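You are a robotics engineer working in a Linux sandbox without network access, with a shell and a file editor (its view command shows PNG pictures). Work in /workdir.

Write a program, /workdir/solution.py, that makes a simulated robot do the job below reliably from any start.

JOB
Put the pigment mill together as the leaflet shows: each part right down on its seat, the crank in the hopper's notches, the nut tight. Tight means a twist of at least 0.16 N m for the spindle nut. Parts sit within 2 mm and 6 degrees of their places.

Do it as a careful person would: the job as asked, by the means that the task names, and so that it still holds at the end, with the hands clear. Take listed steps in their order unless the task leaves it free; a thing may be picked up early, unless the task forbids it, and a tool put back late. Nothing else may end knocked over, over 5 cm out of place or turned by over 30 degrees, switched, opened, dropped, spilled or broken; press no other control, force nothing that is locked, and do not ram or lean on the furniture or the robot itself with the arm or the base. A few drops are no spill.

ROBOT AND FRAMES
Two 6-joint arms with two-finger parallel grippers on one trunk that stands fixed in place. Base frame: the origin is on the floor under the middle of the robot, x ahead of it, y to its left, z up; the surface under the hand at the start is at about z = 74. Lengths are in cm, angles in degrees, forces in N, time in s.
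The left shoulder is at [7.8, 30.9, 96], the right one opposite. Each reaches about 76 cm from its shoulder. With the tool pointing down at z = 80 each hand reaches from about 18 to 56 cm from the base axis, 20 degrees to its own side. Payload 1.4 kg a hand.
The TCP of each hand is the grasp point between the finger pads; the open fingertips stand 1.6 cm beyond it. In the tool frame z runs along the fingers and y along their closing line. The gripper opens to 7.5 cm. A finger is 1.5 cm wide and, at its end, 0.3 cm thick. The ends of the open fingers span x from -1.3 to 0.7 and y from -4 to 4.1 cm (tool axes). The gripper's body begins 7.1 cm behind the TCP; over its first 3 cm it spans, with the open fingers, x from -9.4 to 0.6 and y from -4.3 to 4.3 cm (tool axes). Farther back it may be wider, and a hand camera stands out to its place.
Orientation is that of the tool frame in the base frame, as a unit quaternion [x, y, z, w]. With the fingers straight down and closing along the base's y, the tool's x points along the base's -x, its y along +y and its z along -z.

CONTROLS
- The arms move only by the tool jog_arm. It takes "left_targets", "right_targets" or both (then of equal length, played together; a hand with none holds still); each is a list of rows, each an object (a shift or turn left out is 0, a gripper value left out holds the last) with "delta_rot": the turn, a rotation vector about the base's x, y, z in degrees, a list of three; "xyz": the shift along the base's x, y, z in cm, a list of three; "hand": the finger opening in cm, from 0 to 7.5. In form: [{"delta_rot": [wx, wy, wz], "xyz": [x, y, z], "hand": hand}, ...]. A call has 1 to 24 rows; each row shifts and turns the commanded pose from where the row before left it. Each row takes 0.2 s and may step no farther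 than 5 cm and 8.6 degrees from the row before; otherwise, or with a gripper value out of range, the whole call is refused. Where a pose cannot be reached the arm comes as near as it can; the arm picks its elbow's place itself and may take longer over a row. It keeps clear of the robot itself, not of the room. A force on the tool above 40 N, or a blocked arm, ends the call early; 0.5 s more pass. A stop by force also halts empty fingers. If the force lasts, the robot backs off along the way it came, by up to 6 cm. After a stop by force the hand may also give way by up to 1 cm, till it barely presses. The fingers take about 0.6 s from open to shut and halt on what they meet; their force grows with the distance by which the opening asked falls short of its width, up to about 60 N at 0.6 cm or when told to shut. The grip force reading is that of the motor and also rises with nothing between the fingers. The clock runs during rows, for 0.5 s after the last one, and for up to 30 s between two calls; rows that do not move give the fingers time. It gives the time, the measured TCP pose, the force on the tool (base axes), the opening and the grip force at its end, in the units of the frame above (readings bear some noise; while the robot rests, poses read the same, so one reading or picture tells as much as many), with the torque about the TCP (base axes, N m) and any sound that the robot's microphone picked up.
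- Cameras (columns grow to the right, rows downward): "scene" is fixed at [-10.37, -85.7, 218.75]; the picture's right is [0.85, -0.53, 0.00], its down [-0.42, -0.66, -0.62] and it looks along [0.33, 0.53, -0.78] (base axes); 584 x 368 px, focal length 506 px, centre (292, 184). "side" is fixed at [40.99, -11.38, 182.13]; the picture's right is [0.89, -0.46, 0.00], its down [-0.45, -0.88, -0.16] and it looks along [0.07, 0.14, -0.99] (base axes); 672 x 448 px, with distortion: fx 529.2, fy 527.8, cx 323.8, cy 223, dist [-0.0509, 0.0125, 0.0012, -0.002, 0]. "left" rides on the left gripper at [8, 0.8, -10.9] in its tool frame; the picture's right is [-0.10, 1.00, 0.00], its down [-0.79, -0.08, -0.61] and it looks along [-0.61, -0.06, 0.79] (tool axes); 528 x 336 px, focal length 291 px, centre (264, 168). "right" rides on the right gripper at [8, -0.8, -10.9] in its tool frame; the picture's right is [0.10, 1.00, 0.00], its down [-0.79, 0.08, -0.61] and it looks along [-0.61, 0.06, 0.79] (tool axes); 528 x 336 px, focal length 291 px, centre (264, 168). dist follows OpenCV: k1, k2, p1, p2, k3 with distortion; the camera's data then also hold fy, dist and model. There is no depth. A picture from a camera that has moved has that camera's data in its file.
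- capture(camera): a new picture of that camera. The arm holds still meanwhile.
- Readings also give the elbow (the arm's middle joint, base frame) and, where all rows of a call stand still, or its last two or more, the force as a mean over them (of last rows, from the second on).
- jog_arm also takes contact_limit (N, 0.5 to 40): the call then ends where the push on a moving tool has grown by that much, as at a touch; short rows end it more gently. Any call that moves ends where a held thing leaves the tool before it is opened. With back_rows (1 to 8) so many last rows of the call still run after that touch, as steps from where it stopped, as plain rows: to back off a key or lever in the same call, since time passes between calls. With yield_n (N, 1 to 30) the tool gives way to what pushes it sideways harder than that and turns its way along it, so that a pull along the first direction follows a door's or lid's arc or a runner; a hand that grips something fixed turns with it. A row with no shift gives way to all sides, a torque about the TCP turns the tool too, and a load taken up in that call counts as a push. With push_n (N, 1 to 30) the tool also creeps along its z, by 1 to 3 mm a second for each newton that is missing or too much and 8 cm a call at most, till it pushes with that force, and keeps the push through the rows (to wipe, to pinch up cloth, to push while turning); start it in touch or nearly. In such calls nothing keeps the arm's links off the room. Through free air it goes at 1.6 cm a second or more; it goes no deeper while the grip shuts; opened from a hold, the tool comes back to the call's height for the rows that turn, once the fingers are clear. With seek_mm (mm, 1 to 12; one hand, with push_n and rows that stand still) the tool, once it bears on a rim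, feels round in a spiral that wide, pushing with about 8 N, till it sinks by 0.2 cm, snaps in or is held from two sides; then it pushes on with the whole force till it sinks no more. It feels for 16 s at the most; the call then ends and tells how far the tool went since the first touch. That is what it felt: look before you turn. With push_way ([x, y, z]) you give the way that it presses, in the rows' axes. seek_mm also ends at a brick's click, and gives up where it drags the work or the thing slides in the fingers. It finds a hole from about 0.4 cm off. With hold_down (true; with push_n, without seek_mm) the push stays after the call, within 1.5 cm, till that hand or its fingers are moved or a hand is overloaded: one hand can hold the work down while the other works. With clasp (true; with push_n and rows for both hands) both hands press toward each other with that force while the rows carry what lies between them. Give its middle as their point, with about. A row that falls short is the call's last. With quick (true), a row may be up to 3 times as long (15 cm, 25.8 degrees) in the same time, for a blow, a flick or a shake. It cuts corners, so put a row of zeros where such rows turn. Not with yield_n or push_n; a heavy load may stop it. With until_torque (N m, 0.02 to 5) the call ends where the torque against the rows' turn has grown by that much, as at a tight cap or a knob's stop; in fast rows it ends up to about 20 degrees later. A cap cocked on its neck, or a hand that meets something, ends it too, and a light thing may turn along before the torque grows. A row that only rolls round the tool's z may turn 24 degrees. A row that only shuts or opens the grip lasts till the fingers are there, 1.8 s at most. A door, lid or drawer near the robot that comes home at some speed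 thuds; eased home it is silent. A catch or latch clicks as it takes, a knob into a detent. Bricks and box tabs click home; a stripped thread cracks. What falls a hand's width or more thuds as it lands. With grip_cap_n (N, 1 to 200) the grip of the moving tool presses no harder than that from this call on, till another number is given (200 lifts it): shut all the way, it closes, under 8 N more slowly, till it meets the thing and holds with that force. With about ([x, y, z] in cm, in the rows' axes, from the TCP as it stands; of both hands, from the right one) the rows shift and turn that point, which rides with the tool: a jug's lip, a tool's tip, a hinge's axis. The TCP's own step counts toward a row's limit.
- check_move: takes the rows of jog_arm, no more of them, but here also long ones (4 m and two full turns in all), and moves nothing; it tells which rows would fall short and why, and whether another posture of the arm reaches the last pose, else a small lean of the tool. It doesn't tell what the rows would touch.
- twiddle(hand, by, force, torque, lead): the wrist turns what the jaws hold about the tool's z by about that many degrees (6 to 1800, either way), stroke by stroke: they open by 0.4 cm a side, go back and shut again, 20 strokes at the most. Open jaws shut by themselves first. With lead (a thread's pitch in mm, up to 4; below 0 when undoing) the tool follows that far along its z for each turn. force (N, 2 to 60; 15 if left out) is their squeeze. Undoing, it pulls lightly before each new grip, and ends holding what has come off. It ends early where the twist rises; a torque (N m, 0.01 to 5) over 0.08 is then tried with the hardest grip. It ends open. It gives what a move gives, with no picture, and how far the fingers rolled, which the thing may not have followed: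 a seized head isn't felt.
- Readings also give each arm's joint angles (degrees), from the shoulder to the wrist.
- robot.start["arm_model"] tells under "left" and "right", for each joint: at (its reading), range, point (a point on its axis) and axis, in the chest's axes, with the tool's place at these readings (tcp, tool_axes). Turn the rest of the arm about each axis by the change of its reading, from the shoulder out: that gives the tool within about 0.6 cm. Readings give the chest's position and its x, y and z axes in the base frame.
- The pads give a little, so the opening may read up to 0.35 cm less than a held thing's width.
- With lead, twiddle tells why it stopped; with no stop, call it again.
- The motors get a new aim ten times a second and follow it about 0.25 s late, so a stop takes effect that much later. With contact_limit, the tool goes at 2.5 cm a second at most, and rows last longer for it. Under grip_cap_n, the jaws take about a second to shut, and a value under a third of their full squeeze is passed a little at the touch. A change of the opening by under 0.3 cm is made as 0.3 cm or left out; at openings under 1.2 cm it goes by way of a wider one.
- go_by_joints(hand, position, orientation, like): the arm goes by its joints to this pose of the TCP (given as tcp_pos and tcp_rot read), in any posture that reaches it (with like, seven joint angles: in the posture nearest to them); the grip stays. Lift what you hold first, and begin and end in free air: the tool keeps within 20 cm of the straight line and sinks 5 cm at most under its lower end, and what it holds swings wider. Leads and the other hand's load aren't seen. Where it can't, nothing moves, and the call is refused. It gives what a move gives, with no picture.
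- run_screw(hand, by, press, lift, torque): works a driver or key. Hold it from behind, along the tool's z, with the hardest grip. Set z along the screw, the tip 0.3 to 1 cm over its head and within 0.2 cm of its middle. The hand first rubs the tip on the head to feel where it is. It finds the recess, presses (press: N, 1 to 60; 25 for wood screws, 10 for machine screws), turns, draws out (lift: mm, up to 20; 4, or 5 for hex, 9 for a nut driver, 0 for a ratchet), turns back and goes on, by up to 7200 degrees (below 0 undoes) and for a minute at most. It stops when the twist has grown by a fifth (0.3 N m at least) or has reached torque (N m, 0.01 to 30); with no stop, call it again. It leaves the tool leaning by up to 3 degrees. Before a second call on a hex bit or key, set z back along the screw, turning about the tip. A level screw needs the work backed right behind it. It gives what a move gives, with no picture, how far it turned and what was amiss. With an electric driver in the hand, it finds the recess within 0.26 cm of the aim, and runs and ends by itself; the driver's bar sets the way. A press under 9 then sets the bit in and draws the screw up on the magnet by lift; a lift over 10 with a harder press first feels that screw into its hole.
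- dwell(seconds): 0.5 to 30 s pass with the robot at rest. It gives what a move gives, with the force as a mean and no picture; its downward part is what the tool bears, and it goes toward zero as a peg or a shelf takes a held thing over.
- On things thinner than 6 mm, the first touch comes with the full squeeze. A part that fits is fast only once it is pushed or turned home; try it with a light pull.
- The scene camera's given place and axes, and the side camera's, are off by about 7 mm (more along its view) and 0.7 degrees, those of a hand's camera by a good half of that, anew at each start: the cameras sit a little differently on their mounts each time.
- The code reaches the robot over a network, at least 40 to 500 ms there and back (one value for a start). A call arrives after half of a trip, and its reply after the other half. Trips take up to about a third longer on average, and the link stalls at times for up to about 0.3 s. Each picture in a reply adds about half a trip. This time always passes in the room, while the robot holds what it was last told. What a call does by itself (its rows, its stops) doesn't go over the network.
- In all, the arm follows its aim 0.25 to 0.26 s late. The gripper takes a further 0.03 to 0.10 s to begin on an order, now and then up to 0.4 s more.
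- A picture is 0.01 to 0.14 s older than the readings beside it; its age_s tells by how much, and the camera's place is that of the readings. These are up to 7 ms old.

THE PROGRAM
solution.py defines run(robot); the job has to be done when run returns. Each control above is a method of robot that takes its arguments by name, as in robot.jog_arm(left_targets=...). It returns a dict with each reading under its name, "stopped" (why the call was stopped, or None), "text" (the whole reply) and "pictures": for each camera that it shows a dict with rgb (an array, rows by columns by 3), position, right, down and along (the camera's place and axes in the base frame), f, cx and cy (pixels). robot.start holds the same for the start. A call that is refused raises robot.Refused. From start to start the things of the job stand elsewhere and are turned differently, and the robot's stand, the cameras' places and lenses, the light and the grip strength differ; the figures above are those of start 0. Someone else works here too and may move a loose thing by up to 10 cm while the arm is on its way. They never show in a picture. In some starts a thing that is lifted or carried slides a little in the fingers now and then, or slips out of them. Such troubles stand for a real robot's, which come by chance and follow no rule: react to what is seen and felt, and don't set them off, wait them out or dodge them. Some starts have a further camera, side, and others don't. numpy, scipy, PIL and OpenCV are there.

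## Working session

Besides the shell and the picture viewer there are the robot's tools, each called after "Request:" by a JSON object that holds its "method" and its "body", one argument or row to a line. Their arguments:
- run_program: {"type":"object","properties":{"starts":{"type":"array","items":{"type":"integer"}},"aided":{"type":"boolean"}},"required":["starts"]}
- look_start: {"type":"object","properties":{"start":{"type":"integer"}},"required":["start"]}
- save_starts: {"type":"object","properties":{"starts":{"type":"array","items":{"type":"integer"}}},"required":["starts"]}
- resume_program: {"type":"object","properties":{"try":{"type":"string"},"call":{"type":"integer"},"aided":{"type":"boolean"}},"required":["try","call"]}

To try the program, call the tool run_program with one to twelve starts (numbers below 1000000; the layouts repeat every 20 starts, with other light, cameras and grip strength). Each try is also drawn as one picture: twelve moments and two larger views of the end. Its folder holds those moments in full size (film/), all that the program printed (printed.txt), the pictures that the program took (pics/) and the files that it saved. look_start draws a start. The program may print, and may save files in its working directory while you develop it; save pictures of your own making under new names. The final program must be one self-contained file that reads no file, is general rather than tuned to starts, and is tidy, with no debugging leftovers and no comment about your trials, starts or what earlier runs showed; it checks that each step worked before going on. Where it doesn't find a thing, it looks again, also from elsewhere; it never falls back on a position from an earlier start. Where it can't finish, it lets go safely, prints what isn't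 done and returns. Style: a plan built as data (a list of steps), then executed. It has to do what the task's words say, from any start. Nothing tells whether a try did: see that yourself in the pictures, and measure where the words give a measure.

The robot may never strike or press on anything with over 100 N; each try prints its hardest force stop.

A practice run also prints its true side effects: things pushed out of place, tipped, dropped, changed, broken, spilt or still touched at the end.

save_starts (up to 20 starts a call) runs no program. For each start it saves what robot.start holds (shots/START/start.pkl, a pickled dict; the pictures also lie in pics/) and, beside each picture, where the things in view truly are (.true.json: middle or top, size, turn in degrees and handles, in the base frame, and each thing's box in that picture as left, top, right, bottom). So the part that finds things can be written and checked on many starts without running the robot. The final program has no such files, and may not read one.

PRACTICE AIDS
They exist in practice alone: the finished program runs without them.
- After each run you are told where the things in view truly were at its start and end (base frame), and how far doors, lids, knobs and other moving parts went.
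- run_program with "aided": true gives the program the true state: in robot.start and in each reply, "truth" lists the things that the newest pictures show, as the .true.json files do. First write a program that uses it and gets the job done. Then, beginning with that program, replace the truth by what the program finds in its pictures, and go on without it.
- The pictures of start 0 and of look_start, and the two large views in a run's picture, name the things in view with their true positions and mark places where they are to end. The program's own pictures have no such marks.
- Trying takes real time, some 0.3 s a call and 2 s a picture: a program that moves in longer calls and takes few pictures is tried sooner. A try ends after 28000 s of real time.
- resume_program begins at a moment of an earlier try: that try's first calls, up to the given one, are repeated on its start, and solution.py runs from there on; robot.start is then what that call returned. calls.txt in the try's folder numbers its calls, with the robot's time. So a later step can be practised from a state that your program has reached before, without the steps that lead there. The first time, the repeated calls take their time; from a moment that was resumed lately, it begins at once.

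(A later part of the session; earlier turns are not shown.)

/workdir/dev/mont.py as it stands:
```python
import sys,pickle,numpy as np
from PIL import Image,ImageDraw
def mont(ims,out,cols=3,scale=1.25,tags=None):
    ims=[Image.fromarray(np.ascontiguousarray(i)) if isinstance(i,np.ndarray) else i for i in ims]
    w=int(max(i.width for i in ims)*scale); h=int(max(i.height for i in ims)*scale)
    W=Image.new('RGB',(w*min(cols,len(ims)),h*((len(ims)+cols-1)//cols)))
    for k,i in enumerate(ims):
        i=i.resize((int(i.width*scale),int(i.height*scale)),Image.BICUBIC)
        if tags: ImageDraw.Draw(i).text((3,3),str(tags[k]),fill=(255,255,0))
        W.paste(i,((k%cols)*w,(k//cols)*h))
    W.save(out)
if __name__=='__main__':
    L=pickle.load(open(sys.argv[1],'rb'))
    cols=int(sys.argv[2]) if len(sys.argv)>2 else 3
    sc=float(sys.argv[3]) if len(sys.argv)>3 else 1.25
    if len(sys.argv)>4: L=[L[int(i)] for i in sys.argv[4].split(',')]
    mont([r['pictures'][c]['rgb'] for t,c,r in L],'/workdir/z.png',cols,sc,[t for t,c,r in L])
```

View /workdir/z.png

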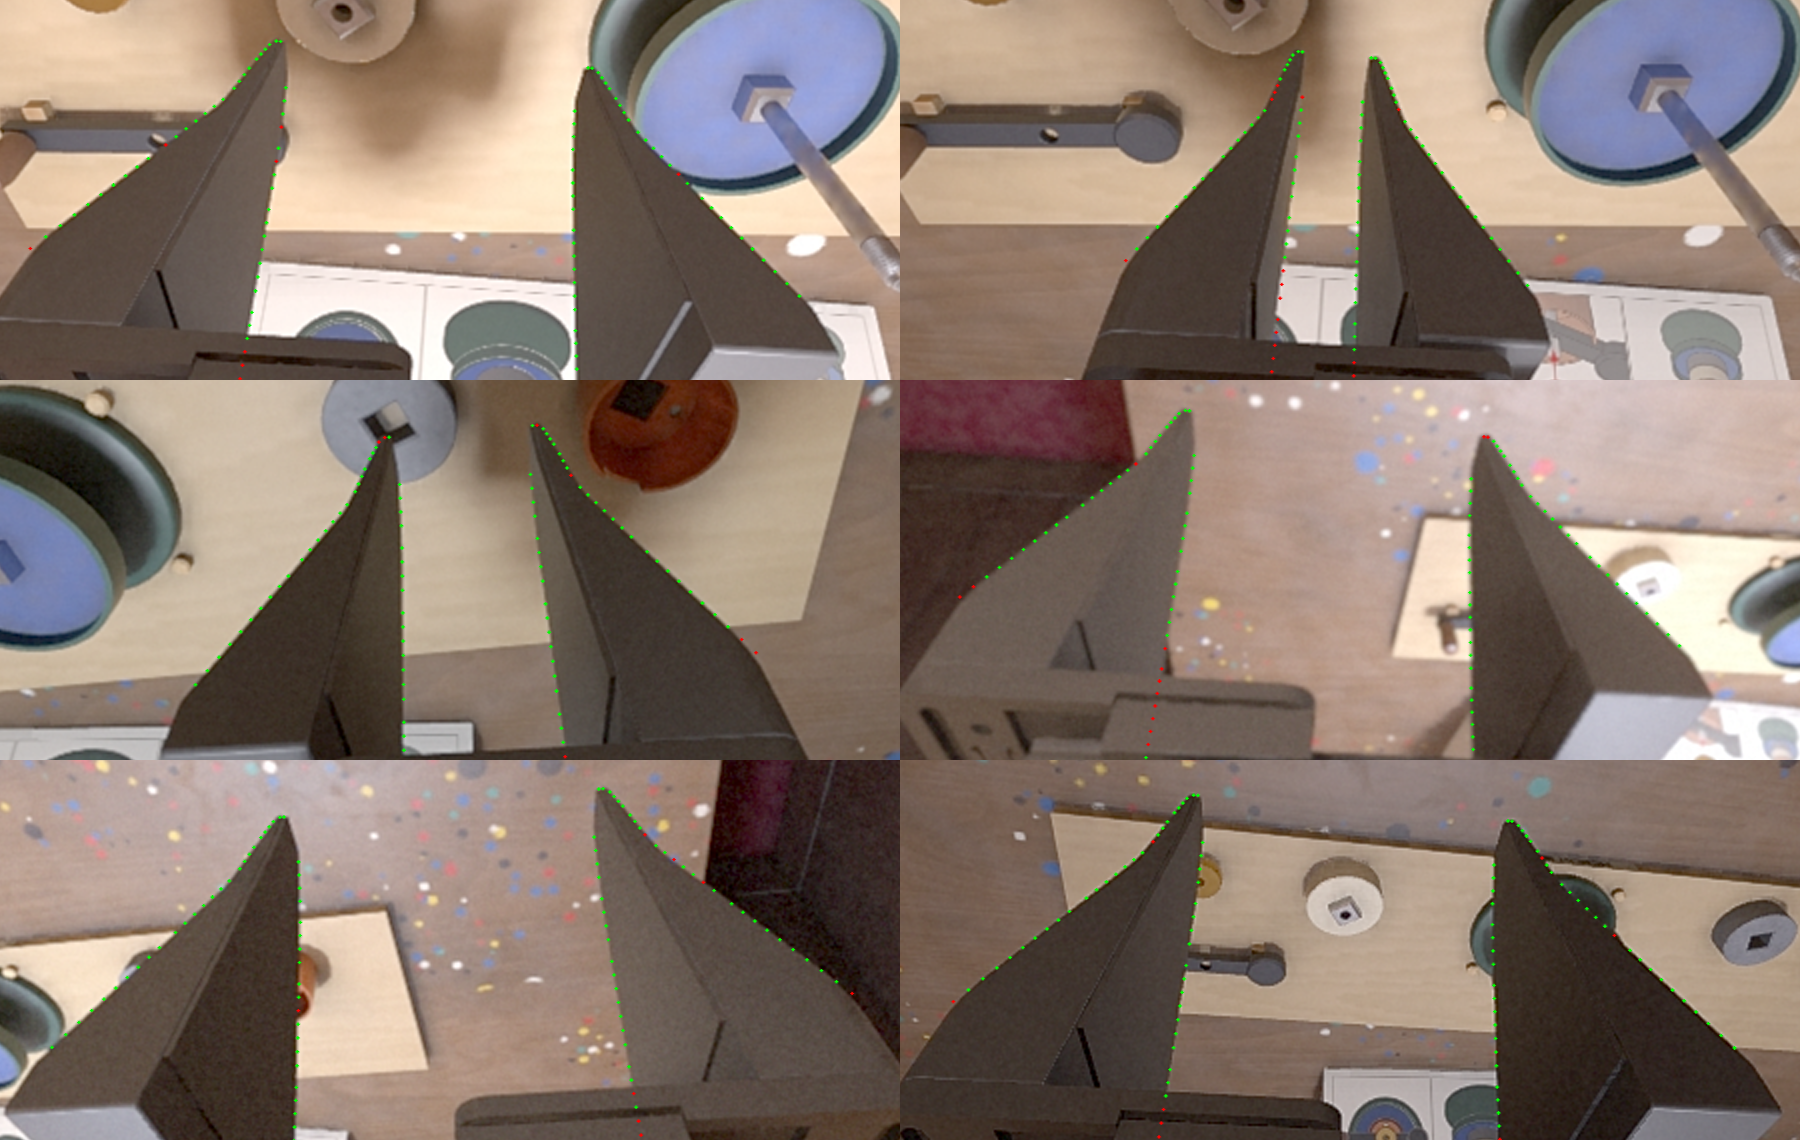

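```bash
cd /workdir; ls; ls dev dev/src runs; cat dev/src/a_geom.py; cat dev/src/b_shapes.py
```

```text
dev
m_left.png
m_right.png
m_scene.png
m_side.png
pics
runs
shots
solution.py
start0
z.png
z2.png
dev:
a2.py
cal0.py
cal1.py
cal2.py
cams0.pkl
cams1.pkl
cams3.pkl
camsall.pkl
colors.py
crop.py
dims.json
dims.py
dims2.json
e1.py
e2.py
e3.py
e4.py
fing.py
fitall.py
kcal.py
kin.py
lib0.py
mont.py
rz.py
shapes0.py
show.py
show2.py
src
vis0.py

dev/src:
a_geom.py
b_shapes.py

runs:
002_start7
003_start0
004_start0
005_start1
005_start2
006_start0
006_start1
006_start2
006_start3
007_start1
"""Puts the pigment mill together.

Both hand cameras fit the outlines of the parts to their pictures. One Kalman filter holds
the poses of all parts together with the errors of the arms, so every picture also
calibrates the arms. One hand carries a part while the other one watches from the side.
Units: cm, degrees. A part's frame has its origin in the middle of its underside.
"""
import math

import cv2
import numpy as np
from scipy.ndimage import gaussian_filter1d
from scipy.spatial.transform import Rotation

DEG = math.pi / 180


# ---------------------------------------------------------------- geometry

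def turn(vector):
    return cv2.Rodrigues(np.asarray(vector, float) * DEG)[0]


def turn_of(R):
    return Rotation.from_matrix(R).as_rotvec() / DEG


def pose(p=(0, 0, 0), R=np.eye(3)):
    T = np.eye(4)
    T[:3, :3], T[:3, 3] = R, p
    return T


def twist(x):
    return pose(x[:3], turn(x[3:]))


def upright(p, yaw=0.0):
    return pose(p, turn((0, 0, yaw)))


def inv(T):
    return pose(-T[:3, :3].T @ T[:3, 3], T[:3, :3].T)


def apply(T, points):
    return np.asarray(points, float) @ T[:3, :3].T + T[:3, 3]


def between(A, B):
    """Shift and turn, in base axes, that lead from pose A to pose B."""
    return np.r_[B[:3, 3] - A[:3, 3], turn_of(B[:3, :3] @ A[:3, :3].T)]


def moved(T, step):
    return pose(T[:3, 3] + step[:3], turn(step[3:]) @ T[:3, :3])


def raised(T, height):
    return pose((0, 0, height)) @ T


def yaw_of(T):
    return math.atan2(T[1, 0] - T[0, 1], T[0, 0] + T[1, 1]) / DEG


def tilt_of(T):
    return math.acos(min(1.0, T[2, 2])) / DEG


def wrap(angle, period=360):
    return (angle + period / 2) % period - period / 2


def norm(v):
    return float(np.linalg.norm(v))


def tool_axes(heading, lean):
    """Fingers that lean from straight down toward the heading; the camera trails behind."""
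    return turn((0, 0, heading)) @ turn((0, -lean, 0)) @ np.diag([-1.0, 1.0, -1.0])


# ---------------------------------------------------------------- shapes
# An edge is an array of samples: a point and its tangent in each row.

SPACING = 0.3


def line(p, q, n=None):
    p, q = np.array(p, float), np.array(q, float)
    n = n or max(2, round(norm(q - p) / SPACING))
    along = (np.arange(n) + 0.8) / (n + 0.6)
    return np.c_[p + np.outer(along, q - p), np.tile((q - p) / norm(q - p), (n, 1))]


def ring(r, z, x=0.0, n=None):
    a = np.linspace(0, 2 * math.pi, n or int(np.clip(20 * r, 12, 72)), endpoint=False)
    return np.c_[x + r * np.cos(a), r * np.sin(a), 0 * a + z, -np.sin(a), np.cos(a), 0 * a]


def corners(half):
    return [(half, half), (-half, half), (-half, -half), (half, -half)]


def square(half, z):
    c = corners(half)
    return np.vstack([line((*c[i - 1], z), (*c[i], z), 6) for i in range(4)])


def posts(half, z0, z1):
    return np.vstack([line((*c, z0), (*c, z1), 3) for c in corners(half)])


class Block:
    def __init__(self, xs, half_y, zs):
        self.xs, self.half_y, self.zs = xs, half_y, zs

    def holds(self, P, grow):
        return ((P[..., 0] > self.xs[0] - grow) & (P[..., 0] < self.xs[1] + grow)
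                & (abs(P[..., 1]) < self.half_y + grow)
                & (P[..., 2] > self.zs[0] - grow) & (P[..., 2] < self.zs[1] + grow))

    def silhouette(self, eye):
        return []


class Lathe:
    """A round solid, given by its (radius, height) profile from the bottom up."""

    def __init__(self, *profile, x=0.0):
        self.r, self.z = np.array(profile, float).T
        self.x = x

    def holds(self, P, grow):
        r = np.interp(P[..., 2], self.z, self.r) + grow
        return ((P[..., 2] > self.z[0] - grow) & (P[..., 2] < self.z[-1] + grow)
                & ((P[..., 0] - self.x) ** 2 + P[..., 1] ** 2 < r * r))

    def silhouette(self, eye):
        r, z = np.r_[0, self.r, 0], np.r_[self.z[0], self.z, self.z[-1]]
        dr, dz = np.diff(r), np.diff(z)
        edges = []
        for i in range(1, len(r) - 1):
            E = ring(r[i], z[i], self.x)
            ray = eye - E[:, :3]
            outward = ray[:, 0] * E[:, 4] - ray[:, 1] * E[:, 3]
            below, above = (dz[k] * outward - dr[k] * ray[:, 2] for k in (i - 1, i))
            edges.append(E[below * above < 0])
        distance, bearing = math.hypot(eye[0] - self.x, eye[1]), math.atan2(eye[1], eye[0] - self.x)
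        for i in range(1, len(r) - 2):
            at_eye = r[i] + dr[i] / dz[i] * (eye[2] - z[i])
            if dz[i] > 0.35 and abs(at_eye) < distance:
                for a in bearing + np.array([1, -1]) * math.acos(at_eye / distance):
                    edges.append(line(*[(self.x + r[k] * math.cos(a), r[k] * math.sin(a), z[k])
                                        for k in (i, i + 1)]))
        return edges


class Shape:
    """Solids, less the holes, plus the inserts; creases are edges that show from any side."""

    def __init__(self, solids, holes=(), inserts=(), creases=(), middle=(0, 0, 0), radius=3.0):
        self.solids, self.holes, self.inserts = list(solids), list(holes), list(inserts)
        self.creases, self.middle, self.radius = list(creases), np.array(middle, float), radius

    def holds(self, P, grow):
        inside = np.any([s.holds(P, grow) for s in self.solids], axis=0)
        for hole in self.holes:
            inside &= ~hole.holds(P, -grow)
        for insert in self.inserts:
            inside |= insert.holds(P, grow)
        return inside

    def outline(self, eye):
        edges = [e for s in self.solids + self.inserts for e in s.silhouette(eye)]
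        E = np.vstack(self.creases + edges)
        E = E[self.holds(E[:, :3], 0.08)]
        return E[np.unique(E.round(2), axis=0, return_index=True)[1]]

    def hides(self, P, eye, grow):
        """Which of the points lie behind this shape, seen from the eye."""
        length = np.linalg.norm(eye - P, axis=1)
        ray = (eye - P) / length[:, None]
        nearest = ((self.middle - P) * ray).sum(1)
        half = np.sqrt(np.maximum(self.radius ** 2 + nearest ** 2 - ((self.middle - P) ** 2).sum(1), 0))
        first, last = np.maximum(nearest - half, 0.05), np.minimum(nearest + half, length)
        hit = last > first
        steps = first[hit, None] + (last - first)[hit, None] * np.linspace(0, 1, 70) ** 1.3
        hit[hit] = self.holds(P[hit, None] + ray[hit, None] * steps[..., None], grow).any(1)
        return hit
```

```bash
cd /workdir/dev; cat kin.py; cat vis0.py; cat lib0.py; cat dims.py; cat dims2.json; cat fing.py
```

```text
import numpy as np, pickle
from scipy.spatial.transform import Rotation as Rot
def rv(v): return Rot.from_rotvec(np.radians(v)).as_matrix()
class Arm:
    def __init__(s,m,chest=(0,0,96.)):
        s.at=np.array(m['at']); s.rng=np.array(m['range']); s.pt=np.array(m['point'])+chest; s.ax=np.array(m['axis'])
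        s.tcp=np.array(m['tcp'])+chest; s.R=np.array(m['tool_axes']).T
        u,_,v=np.linalg.svd(s.R); s.R=u@v
        s.idx=[i for i in range(7) if np.linalg.norm(s.ax[i])>.5]
    def fk(s,q,jac=False):
        R=np.eye(3); t=np.zeros(3); P=[];A=[]
        for i in s.idx:
            a=s.ax[i]/np.linalg.norm(s.ax[i])
            P.append(R@s.pt[i]+t); A.append(R@a)
            Ri=rv(a*(q[i]-s.at[i])); t=R@(s.pt[i]-Ri@s.pt[i])+t; R=R@Ri
        p=R@s.tcp+t
        if jac:
            J=np.array([np.r_[np.cross(a,p-pp),a] for a,pp in zip(A,P)]).T
            return p,R@s.R,J,P
        return p,R@s.R
    def ik(s,p,R,q0=None):
        q=(s.at if q0 is None else q0).copy()
        for it in range(60):
            pp,RR,J,_=s.fk(q,True)
            e=np.r_[p-pp,20*Rot.from_matrix(R@RR.T).as_rotvec()]
            if np.linalg.norm(e)<1e-2: break
            J=J.copy(); J[3:]*=20
            d=np.degrees(np.linalg.solve(J.T@J+1.0*np.eye(6),J.T@e))
            d*=min(1,20/np.abs(d).max())
            q[s.idx]+=d; q=np.clip(q,s.rng[:,0],s.rng[:,1])
        return q,np.linalg.norm(e)
def toolR(head,lean):
    # head: direction in which fingers lean (deg about z), camera on the opposite side
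    return rv([0,0,head])@rv([0,-lean,0])@np.diag([-1.,1,-1])
if __name__=='__main__':
    d=pickle.load(open('../shots/0/start.pkl','rb'))
    for h in ['right','left']:
        A=Arm(d['arm_model'][h])
        print(h,A.fk(A.at)[0], np.round(A.fk(A.at)[1],3))
        for z in (82,92):
            print('z',z,' elbow angle by heading (cols) and lean (rows)')
            heads=list(range(-150,181,15))
            print('    ',' '.join(f'{x:4d}' for x in heads))
            for lean in (-45,-30,-15,0,10,20,25,30,40,50,60,75,90):
                row=[]
                for hd in heads:
                    q,e=A.ik(np.array([54.4,-2,z]),toolR(hd,lean))
                    row.append(f'{q[3]:4.0f}' if e<.05 else '   .')
                print(f'{lean:4d}',' '.join(row))
import numpy as np, cv2, math
from scipy.spatial.transform import Rotation
from scipy.ndimage import gaussian_filter1d

def turn(v): return cv2.Rodrigues(np.radians(np.asarray(v,float)))[0]
def turn_of(R): return np.degrees(Rotation.from_matrix(R).as_rotvec())
def pose(p=(0,0,0),R=None):
    T=np.eye(4); T[:3,3]=p
    if R is not None: T[:3,:3]=R
    return T
def twist(x): return pose(x[:3],turn(x[3:6]))
def inv(T): return pose(-T[:3,:3].T@T[:3,3],T[:3,:3].T)
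def apply(T,P): return P@T[:3,:3].T+T[:3,3]
def upright(x,y,z,yaw): return pose((x,y,z),turn((0,0,yaw)))

def cone(r0,z0,r1,z1,x=0.):
    def inside(P,m):
        r=r0+(r1-r0)*(P[...,2]-z0)/(z1-z0)-m
        return (P[...,2]>z0+m)&(P[...,2]<z1-m)&((P[...,0]-x)**2+P[...,1]**2<r*r)
    return inside
def block(hx,hy,z0,z1,x=0.,yaw=0.):
    c,s=math.cos(math.radians(yaw)),math.sin(math.radians(yaw))
    def inside(P,m):
        return (P[...,2]>z0+m)&(P[...,2]<z1-m)&(abs(c*P[...,0]+s*P[...,1]-x)<hx-m)&(abs(c*P[...,1]-s*P[...,0])<hy-m)
    return inside
def ring(r,z,n,x=0.,a0=0,a1=360):
    a=np.radians(a0+(a1-a0)*(np.arange(n)+.5)/n)
    return np.c_[x+r*np.cos(a),r*np.sin(a),np.full(n,z),-np.sin(a),np.cos(a),np.zeros(n)]
def line(p,q,n):
    p,q=np.array(p,float),np.array(q,float)
    return np.c_[p+np.outer((np.arange(n)+.8)/(n+.6),q-p),np.tile((q-p)/np.linalg.norm(q-p),(n,1))]
def corners(h,yaw=0):
    a=np.radians(yaw+45+90*np.arange(5)); return h*2**.5*np.c_[np.cos(a),np.sin(a)]
def square(h,z,n,yaw=0):
    c=corners(h,yaw); return np.vstack([line([*c[i],z],[*c[i+1],z],n) for i in range(4)])
def posts(h,z0,z1,n,yaw=0):
    return np.vstack([line([*c,z0],[*c,z1],n) for c in corners(h,yaw)[:4]])

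class Shape:
    def __init__(s,solids,holes,edges,flanks):
        s.solids,s.holes,s.flanks=solids,holes,flanks
        s.ids=np.concatenate([np.full(len(e),i) for i,e in enumerate(edges)]+[np.full(2*f[5],100+i) for i,f in enumerate(flanks)])
        s.edges=np.vstack(edges)
    def inside(s,P,m=.04):
        a=np.any([f(P,m) for f in s.solids],0)
        for f in s.holes: a&=~f(P,-m)
        return a
    def outline(s,eye):
        out=[s.edges]
        for r0,z0,r1,z1,x,n in s.flanks:
            d=math.hypot(eye[0]-x,eye[1]); b=math.atan2(eye[1],eye[0]-x)
            a=math.acos(np.clip((r0+(r1-r0)*(eye[2]-z0)/(z1-z0))/d,-1,1))
            for t in (b+a,b-a):
                c,sn=math.cos(t),math.sin(t)
                out.append(line((x+r0*c,r0*sn,z0),(x+r1*c,r1*sn,z1),n))
        return np.vstack(out)
STEPS=np.r_[np.arange(.15,3,.1),np.arange(3,16,.2)]
def hidden(P,eye,shape):
    d=eye-P; d/=np.linalg.norm(d,axis=1)[:,None]
    return shape.inside(P[:,None]+d[:,None]*STEPS[:,None]).any(1)

class View:
    def __init__(s,pic):
        s.rgb=pic['rgb'].astype(np.float32); s.f=pic['f']; s.c=np.array([pic['cx'],pic['cy']])-.5
        R=np.array([pic['right'],pic['down'],pic['along']]).T; u,_,v=np.linalg.svd(R)
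        s.read=pose(pic['position'],u@v); s.h,s.w=s.rgb.shape[:2]; s.mask=None
    def pix(s,P): return s.c+s.f*P[...,:2]/np.maximum(P[...,2:],.5)
    def sample(s,uv,img=None):
        uv=uv.astype(np.float32)
        return cv2.remap(s.rgb if img is None else img,uv[...,0],uv[...,1],cv2.INTER_LINEAR,borderMode=cv2.BORDER_REPLICATE)
    def marks(s,T,E):
        P=apply(T,E[:,:3]); uv=s.pix(P); t=s.pix(P+.01*E[:,3:]@T[:3,:3].T)-uv
        t/=np.linalg.norm(t,axis=1)[:,None]+1e-12
        return uv,np.c_[-t[:,1],t[:,0]]
    def free(s,uv):
        ok=(uv[:,0]>3)&(uv[:,1]>3)&(uv[:,0]<s.w-4)&(uv[:,1]<s.h-4)
        if s.mask is not None:
            ok[ok]=~s.mask[uv[ok,1].astype(int),uv[ok,0].astype(int)]
        return ok
    def edges(s,uv,n,reach):
        o=np.arange(-2*reach-2,2*reach+2.01,.5); t=np.c_[n[:,1],-n[:,0]]
        base=uv[:,None]+o[:,None]*n[:,None]
        prof=sum(s.sample(base+k*t[:,None]) for k in(-1.3,0,1.3))/3
        g=np.linalg.norm(gaussian_filter1d(prof,1.3,axis=1,order=1),axis=2)*2
        lum=gaussian_filter1d(prof.mean(2),3,axis=1)
        st=g/(lum+30); st=st/(st+.08)
        peak=np.zeros(g.shape,bool); peak[:,2:-2]=(g[:,2:-2]>=g[:,1:-3])&(g[:,2:-2]>g[:,3:-1])
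        sc=peak*st**2*np.exp(-.5*(o/reach)**2)
        k=sc.argmax(1).clip(1,len(o)-2); i=np.arange(len(k))
        a,b,c=g[i,k-1],g[i,k],g[i,k+1]
        off=o[k]+.25*np.clip((a-c)/np.minimum(a-2*b+c,-1e-6),-1,1)
        return off,np.clip((st[i,k]-.2)/.35,0,1)*(sc[i,k]>0)
    def oriented(s,blur):
        g=cv2.GaussianBlur(s.rgb,(0,0),.8); lum=cv2.GaussianBlur(g.mean(2),(0,0),1.5)+30
        gx,gy=cv2.Sobel(g,-1,1,0)/8,cv2.Sobel(g,-1,0,1)/8
        xx,xy,yy=(gx*gx).sum(2),(gx*gy).sum(2),(gy*gy).sum(2)
        st=np.sqrt(xx+yy)/lum; st=st/(st+.06); ang=.5*np.arctan2(2*xy,xx-yy)
        return np.array([cv2.GaussianBlur(st**2*np.cos(ang-k*np.pi/12)**12,(0,0),blur) for k in range(12)],np.float32)
import numpy as np, pickle, math
from scipy.spatial.transform import Rotation as Rot
def rv(v): return Rot.from_rotvec(np.radians(v)).as_matrix()
def rvec(R): return np.degrees(Rot.from_matrix(R).as_rotvec())
def toolR(head,lean): return rv([0,0,head])@rv([0,-lean,0])@np.diag([-1.,1,-1])
class Hand:
    def __init__(s,robot,name):
        s.robot=robot; s.name=name; s.last=robot.start; s.log=[]
    @property
    def p(s): return np.array(s.last[s.name+'_tcp_pos'],float)
    @property
    def R(s): return Rot.from_quat(s.last[s.name+'_tcp_rot']).as_matrix()
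    def jog(s,rows,**kw):
        s.last=s.robot.jog_arm(**{s.name+'_targets':rows},**kw)
        if s.last['stopped']: print('STOPPED',s.last['stopped'])
        return s.last
    def shift(s,d,w=(0,0,0),step=2.5,rstep=6,hand=None,**kw):
        d=np.array(d,float); w=np.array(w,float)
        n=max(1,int(math.ceil(max(np.linalg.norm(d)/step,np.linalg.norm(w)/rstep))))
        row={'xyz':list(map(float,d/n)),'delta_rot':list(map(float,w/n))}
        if hand is not None: row['hand']=hand
        while n>0:
            k=min(n,24); s.jog([row]*k,**kw); n-=k
            if s.last['stopped']: break
        return s.last
    def goto(s,p,R,fix=0,**kw):
        for i in range(1+fix):
            s.shift(np.array(p)-s.p,rvec(R@s.R.T),**kw)
        pass
    def look(s,tag='',cam=None):
        r=s.robot.capture(camera=cam or s.name)
        s.log.append((tag,cam or s.name,{**s.last,**r}))
        return r
def cam_pose_tool(target,head,lean,dist,name):
    R=toolR(head,lean); sg=1 if name=='left' else -1
    c=np.array([8,.8*sg,-10.9]); a=np.array([-.61,-.06*sg,.79])
    return np.array(target)-R@(c+a*dist),R
import numpy as np, math
def make(ns,D):
    globals().update({k:ns[k] for k in('Shape','Lathe','Block','ring','square','posts','line')})
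    d=type('D',(),D); S={}
    S['mill base']=Shape([Lathe((d.foot_r,0),(d.foot_r,d.foot_h),(d.foot_r1,d.foot_h1),(d.waist_r,d.waist_z0),(d.waist_r1,d.waist_z1),(d.dish_r,d.dish_z0),(d.dish_r,d.dish_z))],
        [Lathe((d.dish_ri,d.floor),(d.dish_ri,9))],
        [Block((-d.boss,d.boss),d.boss,(4,d.boss_z)),Lathe((d.sp_r,d.boss_z),(d.sp_r,d.sp_z),(d.tip_r,d.tip_z))],
        [ring(d.dish_r,d.dish_z),ring(d.dish_ri,d.dish_z),ring(d.dish_ri,d.floor),square(d.boss,d.floor),square(d.boss,d.boss_z),posts(d.boss,d.floor,d.boss_z)],(0,0,6),8.6)
    def stone(r,h,c,r2,h2): return Lathe((r-.1,0),(r,c),(r,h),(r2,h2))
    S['bedstone']=Shape([stone(d.bed_r,d.bed_h,d.bed_c,d.bed_r2,d.bed_h2)],[Block((-d.bed_sq,d.bed_sq),d.bed_sq,(-1,9))],[],[ring(d.bed_r,d.bed_h),square(d.bed_sq,d.bed_sqz)],(0,0,1),3.1)
    S['runner stone']=Shape([stone(d.run_r,d.run_h,d.run_c,d.run_r2,d.run_h2),Block((-d.run_sq,d.run_sq),d.run_sq,(2,d.run_z))],[Lathe((d.run_hole,-1),(d.run_hole,9))],[],
        [ring(d.run_r,d.run_h),square(d.run_sq,d.run_h2),square(d.run_sq,d.run_z),posts(d.run_sq,d.run_h2,d.run_z),ring(d.run_hole,d.run_hz)],(0,0,1.2),3.2)
    xn=math.sqrt(((d.hop_r+d.hop_ri)/2)**2-d.hop_n**2)
    S['copper hopper']=Shape([Lathe((d.hop_r0,0),(d.hop_r,d.hop_h))],[Lathe((d.hop_r0-.2,d.hop_f),(d.hop_ri,d.hop_h+.1)),Block((-9,9),d.hop_n,(d.hop_nz,9)),Block((-d.hop_sq,d.hop_sq),d.hop_sq,(-1,2))],[],
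        [ring(d.hop_ri,d.hop_h),square(d.hop_sq,d.hop_f)]+[line((i*xn,j*d.hop_n,d.hop_nz),(i*xn,j*d.hop_n,d.hop_h),4) for i in(1,-1) for j in(1,-1)]+[line((i*d.hop_nx,-.7,d.hop_nz),(i*d.hop_nx,.7,d.hop_nz),5) for i in(1,-1)],(0,0,1.7),3.4)
    S['spindle nut']=Shape([Lathe((d.nut_r0,0),(d.nut_r0,d.nut_z0-.1),(d.nut_r,d.nut_z0),(d.nut_r,d.nut_z1),(d.nut_r2,d.nut_h))],[Lathe((d.nut_hole,-1),(d.nut_hole,9))],[],[ring(d.nut_r2,d.nut_h),ring(d.nut_hole,d.nut_h)],(0,0,.8),1.9)
    x0=d.cw_x+1.4
    S['crank']=Shape([Block((d.cw_x,d.bar_x),d.bar_w,(0,d.bar_h)),Lathe((d.cw_r,d.cw_z0),(d.cw_r,d.cw_h),(d.cw_r2,d.cw_h2),x=d.cw_x),Lathe((d.kn_r0,d.bar_h),(d.kn_r1,d.kn_z1),(d.kn_r2,d.kn_z2),(d.kn_r3,d.kn_h),x=d.kn_x)],[Lathe((d.cr_hole,-1),(d.cr_hole,9))],[],
        [line((x0,j*d.bar_w,z),(d.bar_x,j*d.bar_w,z),24) for j in(1,-1) for z in(0,d.bar_h)]+[line((d.bar_x,-d.bar_w,z),(d.bar_x,d.bar_w,z),4) for z in(0,d.bar_h)]+[line((d.bar_x,j*d.bar_w,0),(d.bar_x,j*d.bar_w,d.bar_h),3) for j in(1,-1)]+[ring(d.cw_r,d.cw_h,d.cw_x),ring(d.cr_hole,d.bar_h)],(.6,0,1.5),7.6)
    return S
D=dict(foot_r=5.8,foot_h=.7,foot_r1=5.5,foot_h1=.98,waist_r=2.2,waist_z0=2.1,waist_r1=2.0,waist_z1=3.2,dish_r=5.,dish_z0=4.2,dish_z=5.3,dish_ri=4.66,floor=4.6,boss=.79,boss_z=5.55,sp_r=.39,sp_z=13.7,tip_r=.15,tip_z=14.1,
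 bed_r=2.8,bed_h=1.88,bed_c=.1,bed_r2=2.68,bed_h2=2.,bed_sq=.82,bed_sqz=1.87,
 run_r=2.8,run_h=2.08,run_c=.1,run_r2=2.68,run_h2=2.2,run_sq=.87,run_z=2.93,run_hole=.42,run_hz=2.98,
 hop_r0=2.7,hop_r=2.83,hop_ri=2.64,hop_h=3.38,hop_n=.86,hop_nz=2.8,hop_nx=2.65,hop_f=.3,hop_sq=.92,
 nut_r0=.9,nut_z0=.5,nut_r=1.6,nut_z1=1.33,nut_r2=1.48,nut_h=1.47,nut_hole=.38,
 cw_x=-4.7,cw_r=1.6,cw_z0=.1,cw_h=1.,cw_r2=1.42,cw_h2=1.17,bar_x=7.45,bar_w=.75,bar_h=.78,kn_x=6.6,kn_r0=.78,kn_r1=.88,kn_z1=2.8,kn_r2=.74,kn_z2=3.78,kn_r3=.45,kn_h=3.98,cr_hole=.45,cr_off=-.58)
{"foot_r": 5.747282731956927, "foot_h": 0.7810359939231377, "foot_r1": 5.56273288878445, "foot_h1": 0.9222213710360678, "waist_r": 2.353329480617249, "waist_z0": 1.9965884799592442, "waist_r1": 2.0186730454599107, "waist_z1": 3.0487115645213705, "dish_r": 4.96806892414083, "dish_z0": 4.179401926516008, "dish_z": 5.3662900784817635, "dish_ri": 4.673677706190759, "floor": 4.644864534780378, "boss": 0.7983146833869628, "boss_z": 5.584864636051829, "sp_r": 0.37907387743814464, "sp_z": 13.71946405962695, "tip_r": 0.14237624825793035, "tip_z": 14.115896368324929, "bed_r": 2.788866267232356, "bed_h": 1.89171268914978, "bed_c": 0.11466722218417237, "bed_r2": 2.68, "bed_h2": 2.0, "bed_sq": 0.8208902241288294, "bed_sqz": 1.874269872203907, "run_r": 2.7908327107389237, "run_h": 2.094565299653796, "run_c": 0.10385880787108513, "run_r2": 2.68, "run_h2": 2.22984594460641, "run_sq": 0.9002705222284262, "run_z": 2.851332907439936, "run_hole": 0.3931567927760703, "run_hz": 3.0036310780897377, "hop_r0": 2.624559362630296, "hop_r": 2.8629475890270273, "hop_ri": 2.6826390895162233, "hop_h": 3.407839537407591, "hop_n": 0.8811719952941471, "hop_nz": 2.860871135764302, "hop_nx": 2.6833070194858957, "hop_f": 0.2485971614689635, "hop_sq": 0.8873013684862882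, "nut_r0": 0.7875317233030334, "nut_z0": 0.5547123187664472, "nut_r": 1.5653625620359777, "nut_z1": 1.3577770144436587, "nut_r2": 1.4990865984234574, "nut_h": 1.4990842701571612, "nut_hole": 0.3901017425216828, "cw_x": -4.779078695960433, "cw_r": 1.5696732841146273, "cw_z0": 0.13059007402722625, "cw_h": 0.9367028024757043, "cw_r2": 1.402651469035297, "cw_h2": 1.1317722076414642, "bar_x": 7.35974110840724, "bar_w": 0.7424606727844675, "bar_h": 0.7354079306277365, "kn_x": 6.517365113132651, "kn_r0": 0.7295316505806316, "kn_r1": 0.8731937350433935, "kn_z1": 2.8321345711714097, "kn_r2": 0.7445366517870241, "kn_z2": 3.7475289526687203, "kn_r3": 0.4192087998435292, "kn_h": 3.9814370245337782, "cr_hole": 0.4161777655119382, "cr_off": -0.58, "crank_z": 0.04944937310954539, "crank_x": 0.0012449119068627978, "crank_y": -0.07856426985746495}from vis0 import *
import pickle
from mont import mont
from scipy.optimize import least_squares
np.set_printoptions(suppress=True,precision=2,linewidth=200)
Z=np.array([1.6,.6,-.6,-2.5,-5.0])
def model(x,w):
    t,xf,yi,xn=x[:5],x[5:10],x[10:12],x[12:14]; E=[]
    for s in(1,-1):
        for i in range(4):
            n=int(4*(Z[i]-Z[i+1]))
            E.append(line(*[(np.interp(Z[k],[-5,1.6],xn[::-1]),s*(w/2+t[k]),Z[k]) for k in(i,i+1)],n))
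            if w>1: E.append(line(*[(xf[k],s*(w/2+np.interp(Z[k],[-5,1.6],yi[::-1])),Z[k]) for k in(i,i+1)],n))
        E.append(line((xn[0],s*(w/2+yi[0]),1.6),(xn[0],s*(w/2+t[0]),1.6),2))
    return np.vstack(E)
V=[];M=[]
def add(r,h,k):
    v=View(r['pictures'][h]); v.w_=r[h+'_grip_width']; v.k=k; V.append(v)
    if k==len(M):
        s=1 if h=='left' else -1
        R=np.array([[-.1*s,1,0],[-.79,-.08*s,-.61],[-.61,-.06*s,.79]]).T; u,_,vv=np.linalg.svd(R); M.append(pose((8,.8*s,-10.9),u@vv))
st,L=pickle.load(open('../runs/007_start1/log.pkl','rb'))
for t,c,r in L:
    if t[0]=='w': add(r,c,0 if c=='right' else 1)
for s in range(2,20):
    d=pickle.load(open(f'../shots/{s}/start.pkl','rb'))
    for h in('right','left'): add(d,h,len(M))
x=np.array([.3,.5,.9,1.6,2.44, -.5,-1.1,-1.9,-3.3,-5.5, 0,.35, .6,.55]); x0=x.copy(); m=np.zeros((len(M),6))
for k in range(len(M)):
    v=[v for v in V if v.k==k][0]; O=v.oriented(1.5); E=model(x,v.w_); rng=np.random.default_rng(0); best=(0,0)
    uv,n=v.marks(inv(M[k]),E); o=np.round(np.arctan2(n[:,1],n[:,0])*12/np.pi).astype(int)%12; c=np.zeros(6)
    for sg in(.45,.15):
        Zs=c+rng.normal(size=(600,6))*sg; sc=[]
        for z in Zs:
            uv=v.pix(apply(inv(M[k]@twist(z)),E[:,:3])).round().astype(int); sc.append(O[o,uv[:,1].clip(0,335),uv[:,0].clip(0,527)].mean())
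        c=Zs[np.argmax(sc)]
    m[k]=c
for reach in(3,3,2,2,1.5,1.5,1,1,1,1):
    H=np.diag(np.r_[np.full(14,3.),np.full(m.size,1/.4**2)]); g=-H@np.r_[x-x0,m.ravel()]; H[12,12]+=1e4; g[12]-=1e4*(x[12]-.6); rs=[]
    for v in V:
        T=inv(M[v.k]@twist(m[v.k])); E=model(x,v.w_); uv,n=v.marks(T,E); off,w=v.edges(uv,n,reach); w=w*(uv[:,1]<268)/(1+(off/(reach/2))**2); rs.append(off[w>.2])
        J=np.zeros((len(E),len(g)))
        for i in range(14): J[:,i]=((v.pix(apply(T,model(x+np.eye(14)[i]*.01,v.w_)[:,:3]))-uv)*n).sum(1)/.01
        for i in range(6): J[:,14+6*v.k+i]=((v.pix(apply(inv(M[v.k]@twist(m[v.k]+np.eye(6)[i]*.01)),E[:,:3]))-uv)*n).sum(1)/.01
        H+=J.T@(J*w[:,None]); g+=J.T@(w*off)
    d=np.linalg.solve(H,g); x+=d[:14]; m+=d[14:].reshape(-1,6); print(np.median(abs(np.concatenate(rs))).round(2),end=' ')
print('\nt',x[:5],'far',x[5:10],'inner',x[10:12],'near',x[12:]); print(m[:2],m[0::2].mean(0),m[1::2].mean(0),m.std(0))
ims=[]
for i in(0,3,7,12,15,30):
    v=V[i]; im=cv2.resize((255*(v.rgb/255)**.6).astype(np.uint8),None,fx=2,fy=2,interpolation=cv2.INTER_CUBIC)
    uv,n=v.marks(inv(M[v.k]@twist(m[v.k])),model(x,v.w_)); off,w=v.edges(uv,n,1)
    for p,o,ww in zip(uv,off,w): cv2.circle(im,tuple(np.round(((p+.5)*2-.5)*16).astype(int)),18,(0,255,0) if ww>.2 and abs(o)<.7 else (255,0,0),-1,cv2.LINE_AA,4)
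    ims.append(im[220:600,80:980])
mont(ims,'../z.png',2,1)
```

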